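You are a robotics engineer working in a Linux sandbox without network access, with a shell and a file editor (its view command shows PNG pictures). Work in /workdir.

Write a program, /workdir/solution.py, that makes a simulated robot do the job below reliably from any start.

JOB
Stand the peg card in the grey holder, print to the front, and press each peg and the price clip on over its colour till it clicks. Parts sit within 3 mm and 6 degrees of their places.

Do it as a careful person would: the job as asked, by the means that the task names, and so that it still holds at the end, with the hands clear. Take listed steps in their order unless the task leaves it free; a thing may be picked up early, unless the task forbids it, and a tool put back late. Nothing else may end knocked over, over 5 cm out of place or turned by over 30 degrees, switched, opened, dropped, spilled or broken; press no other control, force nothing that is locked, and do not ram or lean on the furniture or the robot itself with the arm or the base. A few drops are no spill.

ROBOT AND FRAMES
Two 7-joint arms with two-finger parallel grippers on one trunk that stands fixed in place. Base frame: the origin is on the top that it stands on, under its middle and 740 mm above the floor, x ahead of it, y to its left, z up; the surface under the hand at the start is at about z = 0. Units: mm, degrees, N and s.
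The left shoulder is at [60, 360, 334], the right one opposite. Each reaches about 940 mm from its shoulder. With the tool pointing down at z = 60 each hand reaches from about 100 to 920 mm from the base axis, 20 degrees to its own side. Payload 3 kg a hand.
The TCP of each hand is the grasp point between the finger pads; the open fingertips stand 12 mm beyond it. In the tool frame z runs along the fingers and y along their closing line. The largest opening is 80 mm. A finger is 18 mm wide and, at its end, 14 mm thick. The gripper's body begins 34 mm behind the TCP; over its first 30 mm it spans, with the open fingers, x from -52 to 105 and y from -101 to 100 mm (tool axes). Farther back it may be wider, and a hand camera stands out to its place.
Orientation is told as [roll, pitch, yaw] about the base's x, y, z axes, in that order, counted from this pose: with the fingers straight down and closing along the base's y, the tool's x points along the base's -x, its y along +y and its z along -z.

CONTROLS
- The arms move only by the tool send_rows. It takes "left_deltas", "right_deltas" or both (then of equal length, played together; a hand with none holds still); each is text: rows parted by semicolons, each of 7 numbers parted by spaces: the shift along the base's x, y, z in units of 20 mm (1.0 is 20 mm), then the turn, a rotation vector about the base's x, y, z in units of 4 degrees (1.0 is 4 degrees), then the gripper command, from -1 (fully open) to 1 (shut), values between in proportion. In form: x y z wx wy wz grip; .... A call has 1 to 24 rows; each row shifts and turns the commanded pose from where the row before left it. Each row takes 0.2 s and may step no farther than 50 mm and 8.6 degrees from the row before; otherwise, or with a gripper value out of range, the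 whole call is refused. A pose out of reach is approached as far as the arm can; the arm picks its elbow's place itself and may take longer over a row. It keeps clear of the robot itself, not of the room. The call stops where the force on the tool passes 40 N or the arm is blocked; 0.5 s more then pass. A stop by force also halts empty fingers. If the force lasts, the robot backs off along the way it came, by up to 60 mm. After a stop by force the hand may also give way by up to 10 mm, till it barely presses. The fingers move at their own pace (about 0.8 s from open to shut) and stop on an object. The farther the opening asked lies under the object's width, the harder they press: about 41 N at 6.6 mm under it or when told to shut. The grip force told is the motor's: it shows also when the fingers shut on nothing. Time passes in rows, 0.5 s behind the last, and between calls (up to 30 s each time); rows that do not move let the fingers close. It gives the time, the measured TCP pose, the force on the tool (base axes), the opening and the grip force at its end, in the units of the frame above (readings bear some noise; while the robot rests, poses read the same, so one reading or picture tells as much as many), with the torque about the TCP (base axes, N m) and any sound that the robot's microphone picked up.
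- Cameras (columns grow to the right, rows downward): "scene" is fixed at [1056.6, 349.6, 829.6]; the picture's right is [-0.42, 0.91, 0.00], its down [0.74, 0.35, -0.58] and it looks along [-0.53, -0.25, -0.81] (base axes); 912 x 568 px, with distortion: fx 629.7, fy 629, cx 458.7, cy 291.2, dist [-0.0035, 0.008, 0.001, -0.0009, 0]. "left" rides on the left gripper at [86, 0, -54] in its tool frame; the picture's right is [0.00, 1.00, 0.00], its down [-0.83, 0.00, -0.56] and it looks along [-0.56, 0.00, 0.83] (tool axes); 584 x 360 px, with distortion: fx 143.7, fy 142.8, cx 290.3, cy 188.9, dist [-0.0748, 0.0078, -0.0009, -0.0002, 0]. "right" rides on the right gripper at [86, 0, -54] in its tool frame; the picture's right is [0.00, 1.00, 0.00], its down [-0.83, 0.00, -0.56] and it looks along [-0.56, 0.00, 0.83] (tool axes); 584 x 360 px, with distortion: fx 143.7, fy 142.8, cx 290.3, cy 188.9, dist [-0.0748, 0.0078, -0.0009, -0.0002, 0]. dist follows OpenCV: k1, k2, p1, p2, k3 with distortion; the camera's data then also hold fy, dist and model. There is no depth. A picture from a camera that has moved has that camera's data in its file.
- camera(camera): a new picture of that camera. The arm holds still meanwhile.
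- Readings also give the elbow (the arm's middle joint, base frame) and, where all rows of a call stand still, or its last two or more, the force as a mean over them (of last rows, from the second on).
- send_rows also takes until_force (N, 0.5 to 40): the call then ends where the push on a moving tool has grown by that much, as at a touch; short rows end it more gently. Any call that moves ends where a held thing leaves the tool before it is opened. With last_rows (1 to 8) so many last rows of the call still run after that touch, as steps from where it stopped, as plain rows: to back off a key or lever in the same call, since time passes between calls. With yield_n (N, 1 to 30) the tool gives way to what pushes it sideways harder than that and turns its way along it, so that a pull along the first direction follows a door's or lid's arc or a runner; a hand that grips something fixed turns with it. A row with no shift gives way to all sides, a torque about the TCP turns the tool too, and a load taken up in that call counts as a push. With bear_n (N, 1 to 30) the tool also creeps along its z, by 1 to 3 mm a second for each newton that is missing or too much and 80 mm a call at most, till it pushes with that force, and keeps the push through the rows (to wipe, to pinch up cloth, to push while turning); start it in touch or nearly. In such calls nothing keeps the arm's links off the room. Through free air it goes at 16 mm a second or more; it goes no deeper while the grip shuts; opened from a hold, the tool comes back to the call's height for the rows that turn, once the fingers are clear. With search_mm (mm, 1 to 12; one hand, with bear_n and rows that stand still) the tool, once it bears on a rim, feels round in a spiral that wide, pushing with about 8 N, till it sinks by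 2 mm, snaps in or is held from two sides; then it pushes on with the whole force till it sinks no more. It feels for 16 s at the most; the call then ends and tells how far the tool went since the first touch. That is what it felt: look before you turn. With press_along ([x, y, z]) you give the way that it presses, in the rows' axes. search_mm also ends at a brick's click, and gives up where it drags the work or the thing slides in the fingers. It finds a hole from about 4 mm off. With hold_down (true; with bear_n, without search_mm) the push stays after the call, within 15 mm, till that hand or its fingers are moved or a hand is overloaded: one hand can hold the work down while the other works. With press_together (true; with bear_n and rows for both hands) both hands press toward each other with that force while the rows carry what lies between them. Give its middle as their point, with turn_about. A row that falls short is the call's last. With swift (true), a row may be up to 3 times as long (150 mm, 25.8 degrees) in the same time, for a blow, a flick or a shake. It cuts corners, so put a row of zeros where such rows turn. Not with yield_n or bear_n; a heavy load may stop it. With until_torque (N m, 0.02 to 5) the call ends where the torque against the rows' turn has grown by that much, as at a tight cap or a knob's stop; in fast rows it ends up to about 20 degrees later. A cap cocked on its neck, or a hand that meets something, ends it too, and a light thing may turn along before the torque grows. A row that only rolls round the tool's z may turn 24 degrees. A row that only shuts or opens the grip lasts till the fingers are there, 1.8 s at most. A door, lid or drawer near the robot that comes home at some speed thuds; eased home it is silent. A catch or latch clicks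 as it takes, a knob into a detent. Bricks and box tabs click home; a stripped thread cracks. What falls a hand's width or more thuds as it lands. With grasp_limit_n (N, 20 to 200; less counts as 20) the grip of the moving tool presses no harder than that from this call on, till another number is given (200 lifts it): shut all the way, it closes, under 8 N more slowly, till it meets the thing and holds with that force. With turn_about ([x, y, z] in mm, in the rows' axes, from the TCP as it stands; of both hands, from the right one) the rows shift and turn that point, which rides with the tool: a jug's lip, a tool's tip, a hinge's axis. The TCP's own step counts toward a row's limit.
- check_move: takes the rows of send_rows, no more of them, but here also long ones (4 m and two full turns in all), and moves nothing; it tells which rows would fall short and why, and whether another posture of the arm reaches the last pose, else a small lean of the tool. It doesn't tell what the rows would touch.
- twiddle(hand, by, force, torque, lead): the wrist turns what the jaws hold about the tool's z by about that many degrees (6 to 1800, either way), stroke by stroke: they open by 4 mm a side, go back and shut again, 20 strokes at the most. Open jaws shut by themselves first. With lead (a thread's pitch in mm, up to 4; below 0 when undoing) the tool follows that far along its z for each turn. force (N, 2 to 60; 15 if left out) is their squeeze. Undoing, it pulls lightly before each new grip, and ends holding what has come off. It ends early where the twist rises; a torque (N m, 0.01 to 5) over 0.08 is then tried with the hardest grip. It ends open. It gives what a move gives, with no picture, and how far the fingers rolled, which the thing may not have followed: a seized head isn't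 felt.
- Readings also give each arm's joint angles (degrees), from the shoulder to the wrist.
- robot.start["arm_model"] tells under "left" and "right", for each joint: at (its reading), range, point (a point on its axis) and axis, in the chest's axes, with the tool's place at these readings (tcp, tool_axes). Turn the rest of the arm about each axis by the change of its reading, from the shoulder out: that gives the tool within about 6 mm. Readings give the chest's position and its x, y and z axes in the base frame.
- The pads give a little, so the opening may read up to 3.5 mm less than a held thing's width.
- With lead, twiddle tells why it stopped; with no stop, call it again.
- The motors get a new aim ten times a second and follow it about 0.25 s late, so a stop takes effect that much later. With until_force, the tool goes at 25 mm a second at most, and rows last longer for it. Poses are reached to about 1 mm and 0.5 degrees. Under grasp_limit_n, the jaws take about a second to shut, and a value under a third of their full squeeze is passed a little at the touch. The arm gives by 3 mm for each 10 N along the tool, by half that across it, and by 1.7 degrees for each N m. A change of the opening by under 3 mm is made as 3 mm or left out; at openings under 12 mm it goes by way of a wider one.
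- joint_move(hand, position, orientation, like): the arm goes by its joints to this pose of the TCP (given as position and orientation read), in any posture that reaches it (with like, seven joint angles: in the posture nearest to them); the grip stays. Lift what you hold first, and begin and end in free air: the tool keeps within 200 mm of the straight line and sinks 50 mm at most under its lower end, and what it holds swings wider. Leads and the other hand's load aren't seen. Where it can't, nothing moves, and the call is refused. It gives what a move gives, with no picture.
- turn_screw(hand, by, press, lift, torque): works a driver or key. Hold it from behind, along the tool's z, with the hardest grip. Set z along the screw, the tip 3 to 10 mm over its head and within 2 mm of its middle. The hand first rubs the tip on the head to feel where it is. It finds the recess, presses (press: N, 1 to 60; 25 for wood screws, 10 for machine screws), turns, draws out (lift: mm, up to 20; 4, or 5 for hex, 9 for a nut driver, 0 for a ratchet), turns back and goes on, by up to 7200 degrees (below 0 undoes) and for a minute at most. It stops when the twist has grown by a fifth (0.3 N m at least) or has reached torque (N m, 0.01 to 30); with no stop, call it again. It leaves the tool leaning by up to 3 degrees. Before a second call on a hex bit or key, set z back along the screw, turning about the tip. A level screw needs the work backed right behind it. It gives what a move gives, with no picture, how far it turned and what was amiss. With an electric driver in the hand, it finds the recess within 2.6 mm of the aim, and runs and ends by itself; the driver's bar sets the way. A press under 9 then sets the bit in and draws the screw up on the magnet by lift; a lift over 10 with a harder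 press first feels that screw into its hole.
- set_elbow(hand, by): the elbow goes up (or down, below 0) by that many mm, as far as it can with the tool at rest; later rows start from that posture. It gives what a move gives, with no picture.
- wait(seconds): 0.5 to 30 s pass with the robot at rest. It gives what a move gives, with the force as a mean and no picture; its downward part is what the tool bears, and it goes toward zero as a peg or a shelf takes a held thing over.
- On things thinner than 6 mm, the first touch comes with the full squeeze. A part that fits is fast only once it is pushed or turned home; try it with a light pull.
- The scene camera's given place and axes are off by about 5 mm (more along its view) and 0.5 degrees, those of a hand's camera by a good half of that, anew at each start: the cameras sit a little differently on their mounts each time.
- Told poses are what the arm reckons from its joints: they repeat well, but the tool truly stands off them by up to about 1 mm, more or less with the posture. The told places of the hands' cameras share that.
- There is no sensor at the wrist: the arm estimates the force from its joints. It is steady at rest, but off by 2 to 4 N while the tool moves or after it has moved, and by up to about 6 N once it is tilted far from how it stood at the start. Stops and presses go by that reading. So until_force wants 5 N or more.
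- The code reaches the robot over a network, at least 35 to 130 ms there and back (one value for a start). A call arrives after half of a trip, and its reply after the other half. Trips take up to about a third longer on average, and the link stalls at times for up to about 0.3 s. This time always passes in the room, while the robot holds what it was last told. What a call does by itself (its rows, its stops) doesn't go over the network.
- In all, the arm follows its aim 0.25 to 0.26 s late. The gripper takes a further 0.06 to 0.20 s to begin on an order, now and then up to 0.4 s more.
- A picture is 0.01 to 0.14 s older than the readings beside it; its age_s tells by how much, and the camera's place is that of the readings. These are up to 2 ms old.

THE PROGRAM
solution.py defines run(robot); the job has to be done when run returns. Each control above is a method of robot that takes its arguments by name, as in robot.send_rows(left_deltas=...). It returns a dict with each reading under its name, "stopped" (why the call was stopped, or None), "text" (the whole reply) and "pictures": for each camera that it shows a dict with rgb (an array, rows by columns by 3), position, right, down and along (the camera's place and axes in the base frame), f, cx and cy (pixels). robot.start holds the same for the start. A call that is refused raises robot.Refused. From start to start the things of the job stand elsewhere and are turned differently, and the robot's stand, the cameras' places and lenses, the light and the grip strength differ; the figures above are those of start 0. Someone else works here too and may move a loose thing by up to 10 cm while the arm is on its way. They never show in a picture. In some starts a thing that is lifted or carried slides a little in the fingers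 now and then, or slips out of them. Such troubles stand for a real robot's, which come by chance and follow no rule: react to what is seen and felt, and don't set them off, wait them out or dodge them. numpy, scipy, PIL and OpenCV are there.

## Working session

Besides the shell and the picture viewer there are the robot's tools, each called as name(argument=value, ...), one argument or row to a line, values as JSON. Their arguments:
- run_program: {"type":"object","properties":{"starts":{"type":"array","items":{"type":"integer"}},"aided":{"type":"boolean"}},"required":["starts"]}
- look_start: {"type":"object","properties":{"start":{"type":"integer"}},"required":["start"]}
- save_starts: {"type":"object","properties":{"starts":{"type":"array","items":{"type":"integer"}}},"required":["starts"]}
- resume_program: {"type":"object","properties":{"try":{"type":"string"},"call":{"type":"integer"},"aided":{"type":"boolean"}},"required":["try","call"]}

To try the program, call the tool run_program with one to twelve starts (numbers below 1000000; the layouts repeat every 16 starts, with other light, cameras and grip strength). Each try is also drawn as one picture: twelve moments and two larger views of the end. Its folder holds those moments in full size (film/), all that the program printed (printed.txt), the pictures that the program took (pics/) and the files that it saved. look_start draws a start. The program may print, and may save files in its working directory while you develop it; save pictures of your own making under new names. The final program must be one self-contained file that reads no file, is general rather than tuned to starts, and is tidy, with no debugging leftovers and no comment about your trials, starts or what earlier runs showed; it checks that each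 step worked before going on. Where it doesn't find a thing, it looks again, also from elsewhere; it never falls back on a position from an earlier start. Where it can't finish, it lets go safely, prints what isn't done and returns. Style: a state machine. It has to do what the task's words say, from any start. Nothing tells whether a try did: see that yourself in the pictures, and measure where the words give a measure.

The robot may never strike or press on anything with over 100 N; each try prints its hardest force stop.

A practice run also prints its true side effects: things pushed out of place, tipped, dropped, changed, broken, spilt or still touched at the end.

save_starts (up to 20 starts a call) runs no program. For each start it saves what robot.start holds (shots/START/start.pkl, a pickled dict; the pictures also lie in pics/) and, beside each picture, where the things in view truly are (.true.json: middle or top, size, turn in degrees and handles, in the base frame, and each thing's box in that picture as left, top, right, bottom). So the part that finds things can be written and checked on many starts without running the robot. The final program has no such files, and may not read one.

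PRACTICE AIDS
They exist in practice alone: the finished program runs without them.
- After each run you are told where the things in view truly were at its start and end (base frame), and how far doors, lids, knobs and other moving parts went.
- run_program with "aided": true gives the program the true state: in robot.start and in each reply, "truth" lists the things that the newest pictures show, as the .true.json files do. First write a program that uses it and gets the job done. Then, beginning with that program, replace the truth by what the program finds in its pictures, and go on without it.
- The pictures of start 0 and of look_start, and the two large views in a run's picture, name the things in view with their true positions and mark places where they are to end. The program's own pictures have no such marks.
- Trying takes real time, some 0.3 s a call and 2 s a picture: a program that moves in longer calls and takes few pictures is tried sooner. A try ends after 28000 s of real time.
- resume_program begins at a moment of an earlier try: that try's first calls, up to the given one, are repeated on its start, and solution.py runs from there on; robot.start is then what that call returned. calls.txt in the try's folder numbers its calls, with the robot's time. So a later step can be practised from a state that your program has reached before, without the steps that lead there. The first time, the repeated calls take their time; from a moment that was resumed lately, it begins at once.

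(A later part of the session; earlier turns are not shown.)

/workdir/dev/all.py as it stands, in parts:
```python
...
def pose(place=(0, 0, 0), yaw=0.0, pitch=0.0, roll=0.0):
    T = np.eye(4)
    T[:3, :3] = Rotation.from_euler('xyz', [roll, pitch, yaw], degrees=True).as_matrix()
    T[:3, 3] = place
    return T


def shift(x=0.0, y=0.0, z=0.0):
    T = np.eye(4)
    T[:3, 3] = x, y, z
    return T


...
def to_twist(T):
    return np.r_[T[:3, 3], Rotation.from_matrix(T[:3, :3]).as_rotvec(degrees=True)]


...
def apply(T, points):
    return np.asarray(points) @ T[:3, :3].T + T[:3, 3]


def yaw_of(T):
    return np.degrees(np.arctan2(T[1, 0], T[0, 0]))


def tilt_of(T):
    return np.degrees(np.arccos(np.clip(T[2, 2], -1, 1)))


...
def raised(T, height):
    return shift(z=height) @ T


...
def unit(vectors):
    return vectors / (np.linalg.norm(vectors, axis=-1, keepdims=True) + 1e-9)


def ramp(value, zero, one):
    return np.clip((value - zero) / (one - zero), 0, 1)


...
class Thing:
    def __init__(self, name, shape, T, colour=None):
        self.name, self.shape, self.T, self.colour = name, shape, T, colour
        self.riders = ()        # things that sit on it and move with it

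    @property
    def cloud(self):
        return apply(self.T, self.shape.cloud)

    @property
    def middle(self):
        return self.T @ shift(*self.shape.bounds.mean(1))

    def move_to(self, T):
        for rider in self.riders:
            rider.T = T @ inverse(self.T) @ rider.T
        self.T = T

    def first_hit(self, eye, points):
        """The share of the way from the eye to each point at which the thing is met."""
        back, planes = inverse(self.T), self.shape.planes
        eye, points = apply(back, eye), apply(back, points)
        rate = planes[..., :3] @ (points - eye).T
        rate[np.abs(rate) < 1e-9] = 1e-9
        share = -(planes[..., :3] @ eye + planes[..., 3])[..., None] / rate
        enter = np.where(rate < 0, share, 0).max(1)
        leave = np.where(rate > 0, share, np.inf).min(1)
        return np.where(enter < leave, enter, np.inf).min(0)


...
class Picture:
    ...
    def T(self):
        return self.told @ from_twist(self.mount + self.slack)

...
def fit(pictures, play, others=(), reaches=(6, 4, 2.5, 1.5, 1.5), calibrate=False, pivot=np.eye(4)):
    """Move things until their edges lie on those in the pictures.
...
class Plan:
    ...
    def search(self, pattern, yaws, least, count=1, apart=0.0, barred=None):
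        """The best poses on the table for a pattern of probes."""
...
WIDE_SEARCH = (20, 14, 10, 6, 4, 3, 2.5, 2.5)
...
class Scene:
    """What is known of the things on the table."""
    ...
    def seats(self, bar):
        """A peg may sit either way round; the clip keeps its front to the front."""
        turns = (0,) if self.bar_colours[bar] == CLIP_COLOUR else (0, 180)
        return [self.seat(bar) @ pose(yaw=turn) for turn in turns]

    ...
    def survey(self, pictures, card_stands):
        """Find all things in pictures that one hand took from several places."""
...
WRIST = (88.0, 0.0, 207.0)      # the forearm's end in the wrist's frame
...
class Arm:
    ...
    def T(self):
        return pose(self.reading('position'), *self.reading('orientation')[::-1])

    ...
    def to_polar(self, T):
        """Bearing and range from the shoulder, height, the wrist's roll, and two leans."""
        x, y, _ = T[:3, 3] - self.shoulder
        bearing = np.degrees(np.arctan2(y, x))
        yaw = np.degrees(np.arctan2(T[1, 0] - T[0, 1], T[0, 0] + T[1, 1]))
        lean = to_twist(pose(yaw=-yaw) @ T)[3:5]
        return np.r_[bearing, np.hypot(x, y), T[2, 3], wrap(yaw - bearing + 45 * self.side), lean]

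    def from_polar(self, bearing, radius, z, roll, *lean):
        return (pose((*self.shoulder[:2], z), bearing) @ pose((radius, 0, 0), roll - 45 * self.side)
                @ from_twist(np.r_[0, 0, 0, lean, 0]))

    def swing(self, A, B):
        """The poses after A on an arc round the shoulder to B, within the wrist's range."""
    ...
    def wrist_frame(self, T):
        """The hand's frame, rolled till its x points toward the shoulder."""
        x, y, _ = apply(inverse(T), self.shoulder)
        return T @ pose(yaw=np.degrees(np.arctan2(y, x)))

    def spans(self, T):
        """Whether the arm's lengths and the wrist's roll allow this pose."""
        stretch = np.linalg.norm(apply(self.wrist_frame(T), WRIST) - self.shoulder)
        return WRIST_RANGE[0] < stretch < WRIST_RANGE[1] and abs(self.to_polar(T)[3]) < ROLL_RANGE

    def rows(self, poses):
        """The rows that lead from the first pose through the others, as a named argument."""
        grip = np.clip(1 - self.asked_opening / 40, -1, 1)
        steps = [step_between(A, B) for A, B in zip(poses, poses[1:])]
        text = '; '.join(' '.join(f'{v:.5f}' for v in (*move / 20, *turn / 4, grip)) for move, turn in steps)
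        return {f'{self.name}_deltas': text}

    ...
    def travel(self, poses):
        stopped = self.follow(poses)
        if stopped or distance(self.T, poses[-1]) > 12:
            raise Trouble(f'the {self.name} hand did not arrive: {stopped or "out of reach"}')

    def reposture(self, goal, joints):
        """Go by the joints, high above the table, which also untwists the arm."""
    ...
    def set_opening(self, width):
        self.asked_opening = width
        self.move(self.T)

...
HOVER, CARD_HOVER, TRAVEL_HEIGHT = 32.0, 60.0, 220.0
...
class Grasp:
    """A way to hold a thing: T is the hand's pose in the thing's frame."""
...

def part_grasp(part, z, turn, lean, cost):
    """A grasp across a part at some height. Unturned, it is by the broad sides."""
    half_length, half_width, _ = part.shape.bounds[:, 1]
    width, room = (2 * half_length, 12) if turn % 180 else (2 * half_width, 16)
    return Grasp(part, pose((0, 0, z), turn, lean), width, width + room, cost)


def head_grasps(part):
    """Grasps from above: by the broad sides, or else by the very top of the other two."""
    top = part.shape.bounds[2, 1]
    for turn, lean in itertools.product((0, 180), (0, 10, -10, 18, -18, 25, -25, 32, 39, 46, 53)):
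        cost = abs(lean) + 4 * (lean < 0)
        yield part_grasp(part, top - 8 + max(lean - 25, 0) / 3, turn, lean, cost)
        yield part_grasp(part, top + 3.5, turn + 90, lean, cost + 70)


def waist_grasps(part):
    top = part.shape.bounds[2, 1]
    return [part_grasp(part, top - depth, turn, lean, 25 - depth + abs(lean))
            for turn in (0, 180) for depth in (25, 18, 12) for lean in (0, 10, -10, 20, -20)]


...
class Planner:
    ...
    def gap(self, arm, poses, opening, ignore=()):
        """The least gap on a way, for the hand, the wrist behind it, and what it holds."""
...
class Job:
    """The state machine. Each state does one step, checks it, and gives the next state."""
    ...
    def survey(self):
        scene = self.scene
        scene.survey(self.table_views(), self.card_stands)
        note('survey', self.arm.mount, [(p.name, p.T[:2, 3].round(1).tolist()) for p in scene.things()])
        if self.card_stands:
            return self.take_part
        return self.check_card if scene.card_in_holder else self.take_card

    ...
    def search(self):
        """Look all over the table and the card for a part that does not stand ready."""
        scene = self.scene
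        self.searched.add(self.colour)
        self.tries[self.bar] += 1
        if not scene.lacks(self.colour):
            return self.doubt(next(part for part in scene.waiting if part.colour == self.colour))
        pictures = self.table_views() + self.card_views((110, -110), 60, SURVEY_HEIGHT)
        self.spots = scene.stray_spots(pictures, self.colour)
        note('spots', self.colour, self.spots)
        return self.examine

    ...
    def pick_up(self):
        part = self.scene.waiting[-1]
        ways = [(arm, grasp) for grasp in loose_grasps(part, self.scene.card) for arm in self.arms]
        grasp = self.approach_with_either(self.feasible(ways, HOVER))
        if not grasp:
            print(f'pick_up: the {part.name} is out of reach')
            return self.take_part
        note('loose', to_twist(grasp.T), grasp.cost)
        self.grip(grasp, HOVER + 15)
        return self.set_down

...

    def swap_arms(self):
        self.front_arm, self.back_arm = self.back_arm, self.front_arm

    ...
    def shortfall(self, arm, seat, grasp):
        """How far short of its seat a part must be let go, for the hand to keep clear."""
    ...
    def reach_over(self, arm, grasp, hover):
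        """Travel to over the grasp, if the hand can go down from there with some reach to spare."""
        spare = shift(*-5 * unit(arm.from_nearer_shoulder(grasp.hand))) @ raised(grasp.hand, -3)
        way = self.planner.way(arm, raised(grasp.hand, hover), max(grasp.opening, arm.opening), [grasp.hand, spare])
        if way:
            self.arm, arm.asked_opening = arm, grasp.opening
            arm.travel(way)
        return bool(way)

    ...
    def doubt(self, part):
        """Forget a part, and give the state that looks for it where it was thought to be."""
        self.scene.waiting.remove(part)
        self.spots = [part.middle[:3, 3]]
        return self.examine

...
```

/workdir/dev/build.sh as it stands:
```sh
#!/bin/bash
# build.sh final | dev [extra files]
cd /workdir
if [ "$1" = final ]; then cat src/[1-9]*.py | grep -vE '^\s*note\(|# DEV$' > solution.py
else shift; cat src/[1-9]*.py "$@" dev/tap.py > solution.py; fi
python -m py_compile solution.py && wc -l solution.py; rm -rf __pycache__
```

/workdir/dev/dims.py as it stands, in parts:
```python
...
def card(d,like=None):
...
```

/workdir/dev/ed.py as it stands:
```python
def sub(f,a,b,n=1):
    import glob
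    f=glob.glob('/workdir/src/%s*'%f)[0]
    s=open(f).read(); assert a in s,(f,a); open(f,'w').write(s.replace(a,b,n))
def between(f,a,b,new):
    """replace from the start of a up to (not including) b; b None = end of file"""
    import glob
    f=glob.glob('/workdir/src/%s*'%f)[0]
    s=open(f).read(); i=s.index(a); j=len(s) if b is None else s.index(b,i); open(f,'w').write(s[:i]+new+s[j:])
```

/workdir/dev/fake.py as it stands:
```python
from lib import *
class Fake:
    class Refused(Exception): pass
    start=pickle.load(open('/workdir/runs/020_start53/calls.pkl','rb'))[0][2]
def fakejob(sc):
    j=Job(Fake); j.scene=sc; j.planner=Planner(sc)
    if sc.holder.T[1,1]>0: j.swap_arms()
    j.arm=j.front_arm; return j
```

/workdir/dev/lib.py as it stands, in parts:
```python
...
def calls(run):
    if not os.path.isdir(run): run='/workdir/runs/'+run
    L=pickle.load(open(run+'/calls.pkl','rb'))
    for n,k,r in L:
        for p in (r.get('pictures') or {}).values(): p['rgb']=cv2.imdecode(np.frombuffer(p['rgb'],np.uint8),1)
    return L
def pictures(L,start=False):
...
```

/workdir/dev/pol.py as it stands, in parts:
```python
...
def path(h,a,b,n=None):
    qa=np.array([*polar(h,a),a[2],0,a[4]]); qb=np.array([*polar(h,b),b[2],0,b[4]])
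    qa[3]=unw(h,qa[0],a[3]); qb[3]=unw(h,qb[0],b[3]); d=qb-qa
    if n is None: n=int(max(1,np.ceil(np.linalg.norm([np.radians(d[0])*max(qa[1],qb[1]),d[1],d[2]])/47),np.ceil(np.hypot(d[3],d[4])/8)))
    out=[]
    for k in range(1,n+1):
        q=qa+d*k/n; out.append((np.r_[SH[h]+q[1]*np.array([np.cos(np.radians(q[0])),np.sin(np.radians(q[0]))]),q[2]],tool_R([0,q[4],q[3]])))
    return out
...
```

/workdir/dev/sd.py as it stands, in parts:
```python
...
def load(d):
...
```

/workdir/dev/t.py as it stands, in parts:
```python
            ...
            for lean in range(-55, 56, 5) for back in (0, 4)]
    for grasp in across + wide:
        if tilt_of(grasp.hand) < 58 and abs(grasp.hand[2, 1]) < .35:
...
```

View /workdir/runs/021_start1602/film.png

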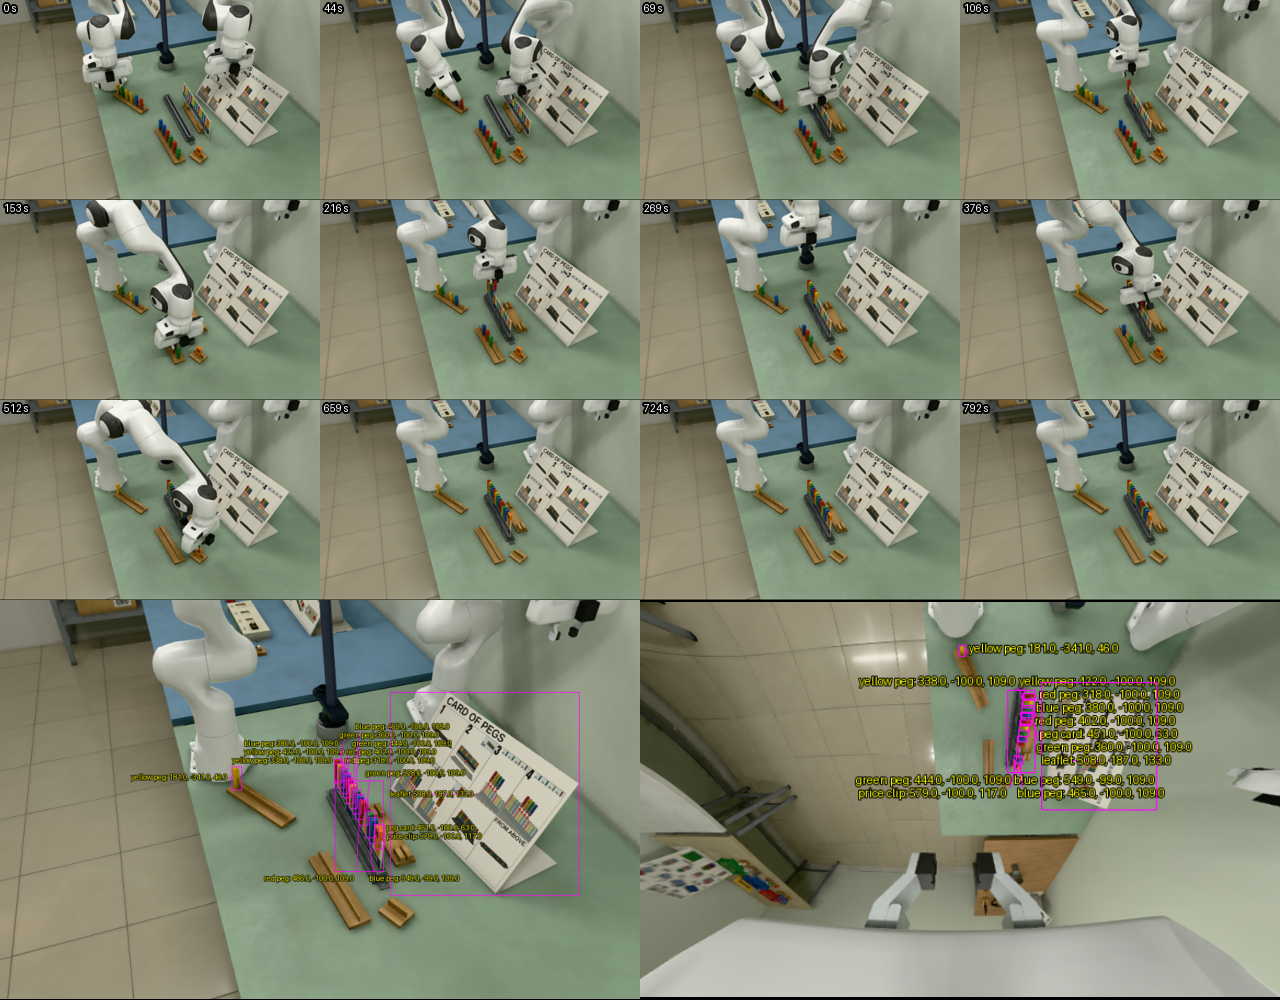

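```bash
cd /workdir/dev && cat replay.py; cat > t3.py <<'E'
from fake import *
run='021_start1602'
L=calls(run); P=pictures(L)
print([(p.call,p.cam) for p in P[:10]])
R=[p for p in P if p.cam=='right']
fit(R[:2],{},(),WIDE_SEARCH,calibrate=True)
sc=Scene(); sc.survey(R[2:6],False)
pickle.dump(sc.waiting and [(p.colour,p.T) for p in sc.waiting],open('/tmp/w.pkl','wb'))
sc.card.T=sc.card_seat
j=fakejob(sc)
part=min(sc.waiting,key=lambda p:p.T[0,3]); print(part.T[:3,3],yaw_of(part.T))
for keep in (False,True):
  if not keep: old=sc.waiting; sc.waiting=[part]
  else: sc.waiting=old
  arm=j.arms[1]
  for g in head_grasps(part):
    if g.cost<70 and g.cost>24:
        print(to_twist(g.T),g.cost,'spans',arm.spans(g.hand),np.linalg.norm(apply(arm.wrist_frame(g.hand), WRIST) - arm.shoulder).round(),arm.to_polar(g.hand)[3].round(),'gap',round(j.planner.gap(arm,[raised(g.hand,HOVER),g.hand],g.opening,[part]),1),[j.shortfall(arm,s,g) for s in sc.seats(9)])
E
python t3.py
```

```text
from lib import *

class End(BaseException): pass
class Replay:
    class Refused(Exception): pass
    def __init__(s,L): s.L=L; s.i=0; s.start={k:v for k,v in L[0][2].items() if k!='truth'}
    def __getattr__(s,name):
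        def call(**k):
            s.i+=1
            if s.i>=len(s.L): raise End('end')
            n,kk,r=s.L[s.i]
            if n!=name: raise End('diverged at %d: %s vs %s'%(s.i,n,name))
            if 'refused' in r: raise s.Refused(r['refused'])
            return {a:b for a,b in r.items() if a!='truth'}
        return call
[(3, 'left'), (5, 'left'), (8, 'right'), (10, 'right'), (16, 'right'), (19, 'right'), (22, 'right'), (25, 'right'), (30, 'right'), (35, 'right')]
[ 180.71 -341.2    12.  ] 28.253555480500793
[ 0.   0.  59.5  0.  25.   0. ] 25 spans False 132.0 -26.0 gap 30.0 [0, 0]
[  0.    0.   59.5   0.  -25.    0. ] 29 spans False 92.0 -26.0 gap 30.0 [0, 0]
[ 0.    0.   61.83  0.   32.    0.  ] 32 spans False 158.0 -26.0 gap 30.0 [0, 0]
[ 0.    0.   64.17  0.   39.    0.  ] 39 spans False 185.0 -26.0 gap 30.0 [0, 0]
[ 0.   0.  66.5  0.  46.   0. ] 46 spans True 211.0 -26.0 gap 30.0 [0, 0]
[ 0.    0.   68.83  0.   53.    0.  ] 53 spans True 237.0 -26.0 gap 30.0 [0, 0]
[  0.     0.    59.5  -38.96   0.   175.73] 25 spans False 92.0 154.0 gap 30.0 [0, 0]
[  0.     0.    59.5   38.96  -0.   175.73] 29 spans False 132.0 154.0 gap 30.0 [0, 0]
[  0.     0.    61.83 -49.61   0.   173.03] 32 spans False 81.0 154.0 gap 30.0 [0, 0]
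[  0.     0.    64.17 -60.09   0.   169.68] 39 spans False 66.0 154.0 gap 30.0 [0, 0]
[  0.     0.    66.5  -70.33   0.   165.69] 46 spans False 58.0 154.0 gap 30.0 [0, 0]
[  0.     0.    68.83 -80.32   0.   161.09] 53 spans False 63.0 154.0 gap 30.0 [0, 0]
[ 0.   0.  59.5  0.  25.   0. ] 25 spans False 132.0 -26.0 gap 9.4 [0, 0]
[  0.    0.   59.5   0.  -25.    0. ] 29 spans False 92.0 -26.0 gap 18.7 [0, 0]
[ 0.    0.   61.83  0.   32.    0.  ] 32 spans False 158.0 -26.0 gap 5.4 [0, 0]
[ 0.    0.   64.17  0.   39.    0.  ] 39 spans False 185.0 -26.0 gap 1.1 [0, 0]
[ 0.   0.  66.5  0.  46.   0. ] 46 spans True 211.0 -26.0 gap 0.0 [0, 0]
[ 0.    0.   68.83  0.   53.    0.  ] 53 spans True 237.0 -26.0 gap 0.0 [0, 0]
[  0.     0.    59.5  -38.96   0.   175.73] 25 spans False 92.0 154.0 gap 18.7 [0, 0]
[  0.     0.    59.5   38.96  -0.   175.73] 29 spans False 132.0 154.0 gap 0.0 [0, 0]
[  0.     0.    61.83 -49.61   0.   173.03] 32 spans False 81.0 154.0 gap 18.1 [0, 0]
[  0.     0.    64.17 -60.09   0.   169.68] 39 spans False 66.0 154.0 gap 17.5 [0, 0]
[  0.     0.    66.5  -70.33   0.   165.69] 46 spans False 58.0 154.0 gap 17.5 [0, 0]
[  0.     0.    68.83 -80.32   0.   161.09] 53 spans False 63.0 154.0 gap 18.1 [0, 0]
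```

```bash
cd /workdir && cat dev/ed.py && python - <<'E'
import sys; sys.path.insert(0,'dev')
from ed import *
sub('60',"(0, 10, -10, 18, -18, 25, -25, 32, 39, 46, 53)):","(0, 10, -10, 18, -18, -25, *range(25, 75, 7))):")
sub('60',"top - 8 + max(lean - 25, 0) / 3,","top - 8 + 7 * ramp(lean, 25, 46),")
E
dev/build.sh dev
```

```text
def sub(f,a,b,n=1):
    import glob
    f=glob.glob('/workdir/src/%s*'%f)[0]
    s=open(f).read(); assert a in s,(f,a); open(f,'w').write(s.replace(a,b,n))
def between(f,a,b,new):
    """replace from the start of a up to (not including) b; b None = end of file"""
    import glob
    f=glob.glob('/workdir/src/%s*'%f)[0]
    s=open(f).read(); i=s.index(a); j=len(s) if b is None else s.index(b,i); open(f,'w').write(s[:i]+new+s[j:])
1797 solution.py
```

run_program(
  starts=[1602,3202,3218],
)

```text
start 1602: the program ran to its end; ended at 807 s after 1145 calls; force stops 0; side effects: none; picture: runs/022_start1602/film.png
truly, at the start (base frame, mm): peg card middle [482.0, -21.0, 65.0], turned 0.0 degrees; red peg middle [339.0, -255.0, 46.0], turned 28.0 degrees; yellow peg middle [181.0, -341.0, 46.0], turned 28.0 degrees; green peg middle [618.0, -201.0, 46.0], turned 5.0 degrees; blue peg middle [547.0, -207.0, 46.0], turned 5.0 degrees; red peg middle [654.0, -197.0, 46.0], turned 5.0 degrees; yellow peg middle [276.0, -289.0, 46.0], turned 28.0 degrees; green peg middle [212.0, -324.0, 46.0], turned 28.0 degrees; blue peg middle [511.0, -211.0, 46.0], turned 5.0 degrees; red peg middle [582.0, -204.0, 46.0], turned 5.0 degrees; yellow peg middle [244.0, -307.0, 46.0], turned 28.0 degrees; green peg middle [690.0, -194.0, 46.0], turned 5.0 degrees; blue peg middle [307.0, -272.0, 46.0], turned 28.0 degrees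; price clip middle [706.0, -105.0, 38.0], turned 26.0 degrees; leaflet middle [508.0, 187.0, 133.0], turned 10.0 degrees; card rest middle [482.0, -21.0, 14.0], turned 0.0 degrees
truly, at the end (base frame, mm): peg card middle [451.0, -100.0, 63.0], turned 0.0 degrees; red peg middle [318.0, -100.0, 109.0], turned 0.0 degrees; yellow peg middle [181.0, -341.0, 46.0], turned 28.0 degrees; green peg middle [527.0, -100.0, 109.0], turned 0.0 degrees; blue peg middle [549.0, -100.0, 110.0], turned 0.0 degrees; red peg middle [402.0, -100.0, 109.0], turned 0.0 degrees; yellow peg middle [422.0, -100.0, 109.0], turned 0.0 degrees; green peg middle [444.0, -100.0, 109.0], turned 1.0 degrees; blue peg middle [381.0, -100.0, 109.0], turned 0.0 degrees; red peg middle [486.0, -100.0, 110.0], turned -180.0 degrees; yellow peg middle [338.0, -100.0, 109.0], turned 0.0 degrees; green peg middle [360.0, -100.0, 109.0], turned 0.0 degrees; blue peg middle [465.0, -100.0, 109.0], turned 0.0 degrees; price clip middle [579.0, -100.0, 117.0], turned 0.0 degrees; leaflet middle [508.0, 187.0, 133.0], turned 10.0 degrees
examine: no yellow part is in sight
examine: no yellow part is in sight
examine: no yellow part is in sight
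examine: no yellow part is in sight
Not done: no yellow part sits clicked and straight over bar 10.

start 3202: the program ran to its end; ended at 789 s after 1141 calls; force stops 0; side effects: none; picture: runs/022_start3202/film.png
truly, at the start (base frame, mm): peg card middle [482.0, -21.0, 65.0], turned 0.0 degrees; red peg middle [339.0, -255.0, 46.0], turned 28.0 degrees; yellow peg middle [181.0, -341.0, 46.0], turned 28.0 degrees; green peg middle [618.0, -201.0, 46.0], turned 5.0 degrees; blue peg middle [547.0, -207.0, 46.0], turned 5.0 degrees; red peg middle [654.0, -197.0, 46.0], turned 5.0 degrees; yellow peg middle [276.0, -289.0, 46.0], turned 28.0 degrees; green peg middle [212.0, -324.0, 46.0], turned 28.0 degrees; blue peg middle [511.0, -211.0, 46.0], turned 5.0 degrees; red peg middle [582.0, -204.0, 46.0], turned 5.0 degrees; yellow peg middle [244.0, -307.0, 46.0], turned 28.0 degrees; green peg middle [690.0, -194.0, 46.0], turned 5.0 degrees; blue peg middle [307.0, -272.0, 46.0], turned 28.0 degrees; price clip middle [706.0, -105.0, 38.0], turned 26.0 degrees; leaflet middle [508.0, 187.0, 133.0], turned 10.0 degrees; card rest middle [482.0, -21.0, 14.0], turned 0.0 degrees
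truly, at the end (base frame, mm): peg card middle [449.0, -100.0, 63.0], turned 0.0 degrees; red peg middle [315.0, -99.0, 109.0], turned -1.0 degrees; yellow peg middle [181.0, -341.0, 46.0], turned 28.0 degrees; green peg middle [525.0, -99.0, 109.0], turned -1.0 degrees; blue peg middle [546.0, -99.0, 109.0], turned 0.0 degrees; red peg middle [398.0, -99.0, 109.0], turned 0.0 degrees; yellow peg middle [420.0, -99.0, 109.0], turned -1.0 degrees; green peg middle [441.0, -99.0, 109.0], turned 0.0 degrees; blue peg middle [378.0, -99.0, 109.0], turned 0.0 degrees; red peg middle [484.0, -99.0, 109.0], turned 180.0 degrees; yellow peg middle [336.0, -99.0, 109.0], turned 0.0 degrees; green peg middle [357.0, -99.0, 109.0], turned -1.0 degrees; blue peg middle [462.0, -99.0, 109.0], turned -1.0 degrees; price clip middle [577.0, -99.0, 117.0], turned 0.0 degrees; leaflet middle [508.0, 187.0, 133.0], turned 10.0 degrees
examine: no yellow part is in sight
examine: no yellow part is in sight
examine: no yellow part is in sight
examine: no yellow part is in sight
Not done: no yellow part sits clicked and straight over bar 10.

start 3218: the program ran to its end; ended at 841 s after 1194 calls; force stops 0; side effects: none; picture: runs/022_start3218/film.png
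truly, at the start (base frame, mm): peg card middle [482.0, -21.0, 65.0], turned 0.0 degrees; red peg middle [339.0, -255.0, 46.0], turned 28.0 degrees; yellow peg middle [181.0, -341.0, 46.0], turned 28.0 degrees; green peg middle [618.0, -201.0, 46.0], turned 5.0 degrees; blue peg middle [547.0, -207.0, 46.0], turned 5.0 degrees; red peg middle [654.0, -197.0, 46.0], turned 5.0 degrees; yellow peg middle [276.0, -289.0, 46.0], turned 28.0 degrees; green peg middle [212.0, -324.0, 46.0], turned 28.0 degrees; blue peg middle [511.0, -211.0, 46.0], turned 5.0 degrees; red peg middle [582.0, -204.0, 46.0], turned 5.0 degrees; yellow peg middle [244.0, -307.0, 46.0], turned 28.0 degrees; green peg middle [690.0, -194.0, 46.0], turned 5.0 degrees; blue peg middle [307.0, -272.0, 46.0], turned 28.0 degrees; price clip middle [706.0, -105.0, 38.0], turned 26.0 degrees; leaflet middle [508.0, 187.0, 133.0], turned 10.0 degrees; clip rail middle [706.0, -105.0, 15.0], turned 26.0 degrees
truly, at the end (base frame, mm): peg card middle [451.0, -100.0, 63.0], turned 0.0 degrees; red peg middle [318.0, -100.0, 109.0], turned 0.0 degrees; yellow peg middle [180.0, -342.0, 46.0], turned 26.0 degrees; green peg middle [527.0, -100.0, 109.0], turned 0.0 degrees; blue peg middle [548.0, -99.0, 109.0], turned -1.0 degrees; red peg middle [402.0, -100.0, 109.0], turned 0.0 degrees; yellow peg middle [338.0, -100.0, 109.0], turned 0.0 degrees; green peg middle [443.0, -100.0, 109.0], turned 0.0 degrees; blue peg middle [380.0, -100.0, 109.0], turned 0.0 degrees; red peg middle [486.0, -100.0, 109.0], turned 180.0 degrees; yellow peg middle [422.0, -100.0, 109.0], turned 0.0 degrees; green peg middle [360.0, -100.0, 109.0], turned 0.0 degrees; blue peg middle [464.0, -100.0, 109.0], turned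 0.0 degrees; price clip middle [579.0, -99.0, 117.0], turned 0.0 degrees; leaflet middle [508.0, 187.0, 133.0], turned 10.0 degrees
take_part: the yellow peg is not where it was
examine: no yellow part is in sight
examine: no yellow part is in sight
examine: no yellow part is in sight
Not done: no yellow part sits clicked and straight over bar 10.
```

```bash
cd /workdir && python - <<'E'
import pickle
for run in ('022_start1602','022_start3202','022_start3218'):
    L=pickle.load(open('runs/%s/calls.pkl'%run,'rb')); print(run); n=0
    for i in range(320,440):
        if L[i][0]=='check_move' and L[i][2]['text'].startswith('right') and n<8: print(i,L[i][2]['text'][29:]); n+=1
E
grep -n -B14 -A8 "is not where" runs/022_start3218/notes.txt | cut -c1-200; cd dev; python t3.py | sed -n 7,10p
```

```text
022_start1602
345 row 22 (row 22: joint 4 at its end (1 is at the shoulder); short by 14.0 mm and 0.0 degrees; no clear posture reaches the last pose from here)
346 row 20 (row 20: joint 4 at its end (1 is at the shoulder); short by 10.0 mm and 0.0 degrees; no clear posture reaches the last pose from here; it does with the tool turned by [3.0, 26.0, -15.0] degrees about the base axes)
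355 row 22, 24 (row 22: the arm would meet the robot's body; short by 7.0 mm and 0.0 degrees; no clear posture reaches the last pose from here; it does with the tool turned by [1.0, 25.0, -17.0] degrees about the base axes)
356 row 20, 22 (row 20: the arm would meet the robot's body; short by 4.0 mm and 0.0 degrees; no clear posture reaches the last pose from here; it does with the tool turned by [1.0, 25.0, -17.0] degrees about the base axes)
365 row 22, 23, 24 (row 22: the arm would meet the robot's body; short by 6.0 mm and 0.0 degrees; no clear posture reaches the last pose from here; it does with the tool turned by [-1.0, 24.0, -18.0] degrees about the base axes)
366 row 20, 22 (row 20: the arm would meet the robot's body; short by 4.0 mm and 0.0 degrees; no clear posture reaches the last pose from here; it does with the tool turned by [-1.0, 24.0, -18.0] degrees about the base axes)
375 row 22, 24 (row 22: the arm would meet the robot's body; short by 6.0 mm and 0.0 degrees; no clear posture reaches the last pose from here; it does with the tool turned by [-3.0, 23.0, -19.0] degrees about the base axes)
376 row 20, 22 (row 20: the arm would meet the robot's body; short by 4.0 mm and 0.0 degrees; no clear posture reaches the last pose from here; it does with the tool turned by [-3.0, 23.0, -19.0] degrees about the base axes)
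022_start3202
339 row 22, 24 (row 22: joint 4 at its end (1 is at the shoulder); short by 8.0 mm and 0.0 degrees; no clear posture reaches the last pose from here)
340 row 20 (row 20: joint 4 at its end (1 is at the shoulder); short by 9.0 mm and 0.0 degrees; no clear posture reaches the last pose from here)
349 row 22, 24 (row 22: the arm would meet the robot's body; short by 6.0 mm and 0.0 degrees; no clear posture reaches the last pose from here; it does with the tool turned by [1.0, 25.0, -17.0] degrees about the base axes)
350 row 20, 22 (row 20: the arm would meet the robot's body; short by 5.0 mm and 0.0 degrees; no clear posture reaches the last pose from here; it does with the tool turned by [1.0, 25.0, -17.0] degrees about the base axes)
359 row 22, 24 (row 22: the arm would meet the robot's body; short by 6.0 mm and 0.0 degrees; no clear posture reaches the last pose from here; it does with the tool turned by [0.0, 24.0, -18.0] degrees about the base axes)
360 row 20, 22 (row 20: the arm would meet the robot's body; short by 5.0 mm and 0.0 degrees; no clear posture reaches the last pose from here; it does with the tool turned by [0.0, 24.0, -18.0] degrees about the base axes)
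369 row 22, 24 (row 22: the arm would meet the robot's body; short by 6.0 mm and 0.0 degrees; no clear posture reaches the last pose from here; it does with the tool turned by [-3.0, 23.0, -20.0] degrees about the base axes)
370 row 20, 22 (row 20: the arm would meet the robot's body; short by 5.0 mm and 0.0 degrees; no clear posture reaches the last pose from here; it does with the tool turned by [-3.0, 23.0, -20.0] degrees about the base axes)
022_start3218
345 row 22, 24 (row 22: joint 4 at its end (1 is at the shoulder); short by 8.0 mm and 0.0 degrees; no clear posture reaches the last pose from here; it does with the tool turned by [18.0, 10.0, -22.0] degrees about the base axes)
346 row 20 (row 20: joint 4 at its end (1 is at the shoulder); short by 10.0 mm and 0.0 degrees; no clear posture reaches the last pose from here)
355 row 22, 24 (row 22: the arm would meet the robot's body; short by 6.0 mm and 0.0 degrees; no clear posture reaches the last pose from here; it does with the tool turned by [1.0, 25.0, -17.0] degrees about the base axes)
356 row 20, 22 (row 20: the arm would meet the robot's body; short by 6.0 mm and 0.0 degrees; no clear posture reaches the last pose from here)
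365 row 22, 24 (row 22: the arm would meet the robot's body; short by 6.0 mm and 0.0 degrees; no clear posture reaches the last pose from here; it does with the tool turned by [0.0, 24.0, -18.0] degrees about the base axes)
366 row 20, 22 (row 20: the arm would meet the robot's body; short by 6.0 mm and 0.0 degrees; no clear posture reaches the last pose from here; it does with the tool turned by [0.0, 24.0, -18.0] degrees about the base axes)
375 row 22, 24 (row 22: the arm would meet the robot's body; short by 5.0 mm and 0.0 degrees; no clear posture reaches the last pose from here; it does with the tool turned by [-3.0, 23.0, -19.0] degrees about the base axes)
376 row 20, 22 (row 20: the arm would meet the robot's body; short by 5.0 mm and 0.0 degrees; no clear posture reaches the last pose from here; it does with the tool turned by [-3.0, 23.0, -19.0] degrees about the base axes)
947-  #811 check left hand would fall short: row 17, 18, 19, 20 (row 17: the arm would meet the robot's body; short by 15.0 mm and 0.0 degrees; no clear post
948-  #812 check left hand would fall short: row 18, 19, 20 (row 18: the arm would meet the robot's body; short by 80.0 mm and 0.0 degrees; no clear posture 
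949-  #813 check left hand would fall short: row 15, 16, 17, 18 (row 15: the arm would meet the other arm; short by 28.0 mm and 0.0 degrees; no clear posture
950-  #814 check left hand would fall short: row 14, 15, 16, 17 (row 14: the arm would meet the other arm; short by 18.0 mm and 0.0 degrees; no clear posture
951-  #815 check left hand would fall short: row 15, 16, 17, 18 (row 15: the arm would meet the other arm; short by 17.0 mm and 0.0 degrees; no clear posture
952-  #816 check left hand would fall short: row 17, 18, 19 (row 17: the arm would meet the other arm; short by 56.0 mm and 0.0 degrees; no clear posture rea
953-  #817 check left hand would fall short: row 16, 17, 18 (row 16: the arm would meet the other arm; short by 54.0 mm and 0.0 degrees; no clear posture rea
954-  #818 check left hand would fall short: row 15, 16, 17 (row 15: the arm would meet the other arm; short by 56.0 mm and 0.0 degrees; no clear posture rea
955-  #819 check left hand would fall short: row 16, 17, 18, 19 (row 16: the arm would meet the other arm; short by 55.0 mm and 0.0 degrees; no clear posture
956-  #820 check left hand would fall short: row 17, 18, 19, 20 (row 17: the arm would meet the other arm; short by 29.0 mm and 0.0 degrees; no clear posture
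957-  #821 check every row is in reach
958-  #822 t611 r [180.7, -342.0, 88.2] [-0.1, 46.1, 8.9] F [0.4, -1.4, 1.6] w 23.6 0.1   
959-  #823 camera right
960-hover yellow peg 0.4 [-1.13  2.56 -0.   -0.   -0.    0.03] [  0.     0.    71.    35.95  35.95 -84.69]
961:TROUBLE the yellow peg is not where it was
962-STATE recover 9
963-  #824 camera scene
964-  #825 t613 r [180.7, -341.6, 137.8] [-0.4, 46.1, 8.7] F [-0.4, -0.7, -0.7] w 23.6 0.0   
965-  #826 check every row is in reach
966-  #827 t617 r [506.9, -312.3, 420.1] [-0.1, -0.1, 15.6] F [-0.1, 0.5, -0.6] w 23.6 0.1   
967-  #828 t619 r [440.0, -359.5, 719.9] [0.0, -0.2, 0.2] F [0.1, 0.5, -0.6] w 23.6 0.0 {'hand': 'right', 'position': [439.9, -359.9, 720.0], 'orientation': [0.0, 0.0, 0.0], 'like': [-0.0, -10, 0, 72,
968-STATE survey 9
969-  #829 check every row is in reach
[ 0.   0.  66.5  0.  46.   0. ] 46 spans True 211.0 -26.0 gap 30.0 [0, 0]
[ 0.   0.  66.5  0.  53.   0. ] 53 spans True 238.0 -26.0 gap 30.0 [0, 0]
[ 0.   0.  66.5  0.  60.   0. ] 60 spans True 264.0 -26.0 gap 26.0 [0, 11]
[ 0.   0.  66.5  0.  67.   0. ] 67 spans True 289.0 -26.0 gap 18.3 [11, 11]
```

```bash
cd /workdir && cat > dev/e11.py <<'E'


def run(robot):
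    j=Job(robot); arm=j.arms[1]
    P=pose((180.7,-341.2,12),28.3)
    arm.reposture(arm.from_polar(9,380,720,-45,0,0),[-9,-10,0,72,0,118,0])
    arm.travel(arm.swing(arm.T,pose((400,-300,250),28,55)))
    import re
    for op in (32,22):
        arm.set_opening(op)
        for lean in (46,53,60,67):
            out=[]
            for back in (0,4,8):
                G=P@pose((back,0,66.5),0,lean)
                s=''
                for dz in (-15,-7,0,12,24,32,50,80):
                    t=robot.check_move(**arm.rows([arm.T,raised(P@pose((100,0,66.5),0,lean),dz),raised(G,dz)]))['text']
                    m=re.search(r'short by ([\d.]+)',t)
                    s+=' %s'%('.' if not m else ('j' if 'joint' in t else 'b')+str(int(float(m[1]))))
                out.append(s)
            print(op,lean,' |'.join(out))
E
dev/build.sh dev dev/e11.py
```

```text
1818 solution.py
```

run_program(
  starts=[1602],
  aided=true,
)

```text
start 1602: the program ran to its end; ended at 18 s after 196 calls; force stops 0; side effects: none; picture: runs/023_start1602/film.png
truly, at the start (base frame, mm): peg card middle [482.0, -21.0, 65.0], turned 0.0 degrees; red peg middle [339.0, -255.0, 46.0], turned 28.0 degrees; yellow peg middle [181.0, -341.0, 46.0], turned 28.0 degrees; green peg middle [618.0, -201.0, 46.0], turned 5.0 degrees; blue peg middle [547.0, -207.0, 46.0], turned 5.0 degrees; red peg middle [654.0, -197.0, 46.0], turned 5.0 degrees; yellow peg middle [276.0, -289.0, 46.0], turned 28.0 degrees; green peg middle [212.0, -324.0, 46.0], turned 28.0 degrees; blue peg middle [511.0, -211.0, 46.0], turned 5.0 degrees; red peg middle [582.0, -204.0, 46.0], turned 5.0 degrees; yellow peg middle [244.0, -307.0, 46.0], turned 28.0 degrees; green peg middle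 [690.0, -194.0, 46.0], turned 5.0 degrees; blue peg middle [307.0, -272.0, 46.0], turned 28.0 degrees; price clip middle [706.0, -105.0, 38.0], turned 26.0 degrees; leaflet middle [508.0, 187.0, 133.0], turned 10.0 degrees; card rest middle [482.0, -21.0, 14.0], turned 0.0 degrees
truly, at the end (base frame, mm): peg card middle [482.0, -21.0, 65.0], turned 0.0 degrees; red peg middle [339.0, -255.0, 46.0], turned 28.0 degrees; yellow peg middle [181.0, -341.0, 46.0], turned 28.0 degrees; green peg middle [618.0, -201.0, 46.0], turned 5.0 degrees; blue peg middle [547.0, -207.0, 46.0], turned 5.0 degrees; red peg middle [654.0, -197.0, 46.0], turned 5.0 degrees; yellow peg middle [276.0, -289.0, 46.0], turned 28.0 degrees; green peg middle [212.0, -324.0, 46.0], turned 28.0 degrees; blue peg middle [511.0, -211.0, 46.0], turned 5.0 degrees; red peg middle [582.0, -204.0, 46.0], turned 5.0 degrees; yellow peg middle [244.0, -307.0, 46.0], turned 28.0 degrees; green peg middle [690.0, -194.0, 46.0], turned 5.0 degrees; blue peg middle [307.0, -272.0, 46.0], turned 28.0 degrees; price clip middle [706.0, -105.0, 38.0], turned 26.0 degrees; leaflet middle [508.0, 187.0, 133.0], turned 10.0 degrees; peg rail middle [260.0, -298.0, 15.0], turned 28.0 degrees
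32 46  b3 b3 j3 j5 j8 j8 j9 . | . . . . . . . . | . . . . . . . .
32 53  b3 b3 b3 b3 b3 b3 b3 . | . . . . . . . . | . . . . . . . .
32 60  b3 b3 b3 b3 b3 b3 b3 . | . . . . . . . . | . . . . . . . .
32 67  b3 b3 b3 b3 b3 b3 b3 . | . . . . . . . . | . . . . . . . .
22 46  b3 b3 j3 j5 j8 j8 j9 . | . . . . . . . . | . . . . . . . .
22 53  b3 b3 b3 b3 b3 b3 b3 . | . . . . . . . . | . . . . . . . .
22 60  b3 b3 b3 b3 b3 b3 b3 . | . . . . . . . . | . . . . . . . .
22 67  b3 b3 b3 b3 b3 b3 b3 . | . . . . . . . . | . . . . . . . .
```

```bash
cd /workdir && python - <<'E'
import sys; sys.path.insert(0,'dev')
from ed import *
between('60','def part_grasp','def waist_grasps','''def part_grasp(part, z, turn, lean, cost, back=0.0):
    """A grasp across a part at some height. Unturned, it is by the broad sides."""
    half_length, half_width, _ = part.shape.bounds[:, 1]
    width, room = (2 * half_length, 12) if turn % 180 else (2 * half_width, 16)
    return Grasp(part, pose(yaw=turn) @ pose((back, 0, z), 0, lean), width, width + room, cost)


def head_grasps(part):
    """Grasps from above: by the broad sides, with the fingertips if need be, or by the top of the other two."""
    top = part.shape.bounds[2, 1]
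    for turn, lean in itertools.product((0, 180), (0, 10, -10, 18, -18, 25, -25, 32, 39, 46, 53)):
        cost = abs(lean) + 4 * (lean < 0)
        yield part_grasp(part, top - 8 + max(lean - 25, 0) / 3, turn, lean, cost)
        yield part_grasp(part, top + 3.5, turn + 90, lean, cost + 70)
        if lean > 40:
            yield part_grasp(part, top - 8, turn, lean, cost + 10, back=7)


''')
sub('70',"spare = shift(*-5 * unit(","spare = shift(*-3 * unit(")
sub('60',"    for grasp in across + wide:","    for grasp in across + (wide if tilt_of(part.T) > 1 else []):")
sub('70',"""            return self.doubt(next(part for part in scene.waiting if part.colour == self.colour))
""","""            return self.doubt(self.spare_part) if tilt_of(self.spare_part.T) > 1 else self.pick_up
""")
sub('70',"""        part = self.scene.waiting[-1]
""","""        \"\"\"Take a part that lies, or that stands where no grasp allows fitting it.\"\"\"
        part = self.spare_part
""")
sub('70',"""    def swap_arms(self):""","""    @property
    def spare_part(self):
        \"\"\"Of the waiting parts for the bar, the one that was found last.\"\"\"
        return [part for part in self.scene.waiting if part.colour == self.colour][-1]

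    def swap_arms(self):""")
E
dev/build.sh dev
```

```text
1805 solution.py
```

run_program(
  starts=[1602,3202,3218],
)

```text
start 1602: the program ran to its end; ended at 932 s after 859 calls; force stops 0; side effects: none; picture: runs/024_start1602/film.png
truly, at the start (base frame, mm): peg card middle [482.0, -21.0, 65.0], turned 0.0 degrees; red peg middle [339.0, -255.0, 46.0], turned 28.0 degrees; yellow peg middle [181.0, -341.0, 46.0], turned 28.0 degrees; green peg middle [618.0, -201.0, 46.0], turned 5.0 degrees; blue peg middle [547.0, -207.0, 46.0], turned 5.0 degrees; red peg middle [654.0, -197.0, 46.0], turned 5.0 degrees; yellow peg middle [276.0, -289.0, 46.0], turned 28.0 degrees; green peg middle [212.0, -324.0, 46.0], turned 28.0 degrees; blue peg middle [511.0, -211.0, 46.0], turned 5.0 degrees; red peg middle [582.0, -204.0, 46.0], turned 5.0 degrees; yellow peg middle [244.0, -307.0, 46.0], turned 28.0 degrees; green peg middle [690.0, -194.0, 46.0], turned 5.0 degrees; blue peg middle [307.0, -272.0, 46.0], turned 28.0 degrees; price clip middle [706.0, -105.0, 38.0], turned 26.0 degrees; leaflet middle [508.0, 187.0, 133.0], turned 10.0 degrees; card rest middle [482.0, -21.0, 14.0], turned 0.0 degrees
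truly, at the end (base frame, mm): peg card middle [450.0, -100.0, 63.0], turned 0.0 degrees; red peg middle [317.0, -100.0, 109.0], turned 0.0 degrees; yellow peg middle [181.0, -341.0, 46.0], turned 28.0 degrees; green peg middle [528.0, -100.0, 110.0], turned 0.0 degrees; blue peg middle [548.0, -100.0, 109.0], turned 0.0 degrees; red peg middle [401.0, -100.0, 109.0], turned 0.0 degrees; yellow peg middle [422.0, -100.0, 109.0], turned -1.0 degrees; green peg middle [443.0, -100.0, 109.0], turned 0.0 degrees; blue peg middle [380.0, -100.0, 109.0], turned 0.0 degrees; red peg middle [485.0, -100.0, 109.0], turned 180.0 degrees; yellow peg middle [338.0, -100.0, 109.0], turned -1.0 degrees; green peg middle [359.0, -100.0, 109.0], turned 0.0 degrees; blue peg middle [464.0, -100.0, 109.0], turned 0.0 degrees; price clip middle [578.0, -100.0, 117.0], turned 0.0 degrees; leaflet middle [508.0, 187.0, 133.0], turned 10.0 degrees
take_part: the yellow peg is not where it was
examine: no yellow part is in sight
take_part: the yellow peg is not where it was
examine: no yellow part is in sight
take_part: the yellow peg is not where it was
examine: no yellow part is in sight
take_part: the yellow peg is not where it was
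examine: no yellow part is in sight
Not done: no yellow part sits clicked and straight over bar 10.

start 3202: the program ran to its end; ended at 698 s after 553 calls; force stops 0; side effects: none; picture: runs/024_start3202/film.png
truly, at the start (base frame, mm): peg card middle [482.0, -21.0, 65.0], turned 0.0 degrees; red peg middle [339.0, -255.0, 46.0], turned 28.0 degrees; yellow peg middle [181.0, -341.0, 46.0], turned 28.0 degrees; green peg middle [618.0, -201.0, 46.0], turned 5.0 degrees; blue peg middle [547.0, -207.0, 46.0], turned 5.0 degrees; red peg middle [654.0, -197.0, 46.0], turned 5.0 degrees; yellow peg middle [276.0, -289.0, 46.0], turned 28.0 degrees; green peg middle [212.0, -324.0, 46.0], turned 28.0 degrees; blue peg middle [511.0, -211.0, 46.0], turned 5.0 degrees; red peg middle [582.0, -204.0, 46.0], turned 5.0 degrees; yellow peg middle [244.0, -307.0, 46.0], turned 28.0 degrees; green peg middle [690.0, -194.0, 46.0], turned 5.0 degrees; blue peg middle [307.0, -272.0, 46.0], turned 28.0 degrees; price clip middle [706.0, -105.0, 38.0], turned 26.0 degrees; leaflet middle [508.0, 187.0, 133.0], turned 10.0 degrees; card rest middle [482.0, -21.0, 14.0], turned 0.0 degrees
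truly, at the end (base frame, mm): peg card middle [451.0, -100.0, 63.0], turned 0.0 degrees; red peg middle [316.0, -100.0, 109.0], turned 0.0 degrees; yellow peg middle [506.0, -100.0, 109.0], turned 1.0 degrees; green peg middle [488.0, -134.0, 9.0], turned -86.0 degrees; blue peg middle [548.0, -100.0, 109.0], turned 0.0 degrees; red peg middle [401.0, -100.0, 109.0], turned 0.0 degrees; yellow peg middle [421.0, -100.0, 109.0], turned 0.0 degrees; green peg middle [442.0, -100.0, 109.0], turned 1.0 degrees; blue peg middle [379.0, -100.0, 109.0], turned 0.0 degrees; red peg middle [486.0, -100.0, 109.0], turned 180.0 degrees; yellow peg middle [338.0, -100.0, 109.0], turned 0.0 degrees; green peg middle [359.0, -100.0, 109.0], turned 0.0 degrees; blue peg middle [464.0, -100.0, 109.0], turned 0.0 degrees; price clip middle [579.0, -100.0, 117.0], turned 0.0 degrees; leaflet middle [508.0, 187.0, 133.0], turned 10.0 degrees
slide_on: the right hand did not arrive: stopped in row 9 (right hand): the held thing left the tool; the commanded pose is now the measured one
pick_up: the green peg is out of reach
pick_up: the green peg is out of reach
pick_up: the green peg is out of reach
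pick_up: the green peg is out of reach
pick_up: the green peg is out of reach
pick_up: the green peg is out of reach
pick_up: the green peg is out of reach
Not done: no green part sits clicked and straight over bar 11.

start 3218: the program ran to its end; ended at 550 s after 503 calls; force stops 0; side effects: none; picture: runs/024_start3218/film.png
truly, at the start (base frame, mm): peg card middle [482.0, -21.0, 65.0], turned 0.0 degrees; red peg middle [339.0, -255.0, 46.0], turned 28.0 degrees; yellow peg middle [181.0, -341.0, 46.0], turned 28.0 degrees; green peg middle [618.0, -201.0, 46.0], turned 5.0 degrees; blue peg middle [547.0, -207.0, 46.0], turned 5.0 degrees; red peg middle [654.0, -197.0, 46.0], turned 5.0 degrees; yellow peg middle [276.0, -289.0, 46.0], turned 28.0 degrees; green peg middle [212.0, -324.0, 46.0], turned 28.0 degrees; blue peg middle [511.0, -211.0, 46.0], turned 5.0 degrees; red peg middle [582.0, -204.0, 46.0], turned 5.0 degrees; yellow peg middle [244.0, -307.0, 46.0], turned 28.0 degrees; green peg middle [690.0, -194.0, 46.0], turned 5.0 degrees; blue peg middle [307.0, -272.0, 46.0], turned 28.0 degrees; price clip middle [706.0, -105.0, 38.0], turned 26.0 degrees; leaflet middle [508.0, 187.0, 133.0], turned 10.0 degrees; clip rail middle [706.0, -105.0, 15.0], turned 26.0 degrees
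truly, at the end (base frame, mm): peg card middle [451.0, -100.0, 63.0], turned 0.0 degrees; red peg middle [318.0, -100.0, 109.0], turned 0.0 degrees; yellow peg middle [506.0, -100.0, 109.0], turned 0.0 degrees; green peg middle [526.0, -100.0, 109.0], turned 0.0 degrees; blue peg middle [548.0, -100.0, 109.0], turned -1.0 degrees; red peg middle [401.0, -100.0, 109.0], turned 0.0 degrees; yellow peg middle [338.0, -100.0, 109.0], turned 0.0 degrees; green peg middle [444.0, -100.0, 109.0], turned -1.0 degrees; blue peg middle [379.0, -100.0, 109.0], turned 0.0 degrees; red peg middle [485.0, -100.0, 109.0], turned 180.0 degrees; yellow peg middle [422.0, -100.0, 109.0], turned 0.0 degrees; green peg middle [359.0, -100.0, 109.0], turned -1.0 degrees; blue peg middle [464.0, -100.0, 109.0], turned -1.0 degrees; price clip middle [579.0, -100.0, 117.0], turned 0.0 degrees; leaflet middle [508.0, 187.0, 133.0], turned 10.0 degrees
```

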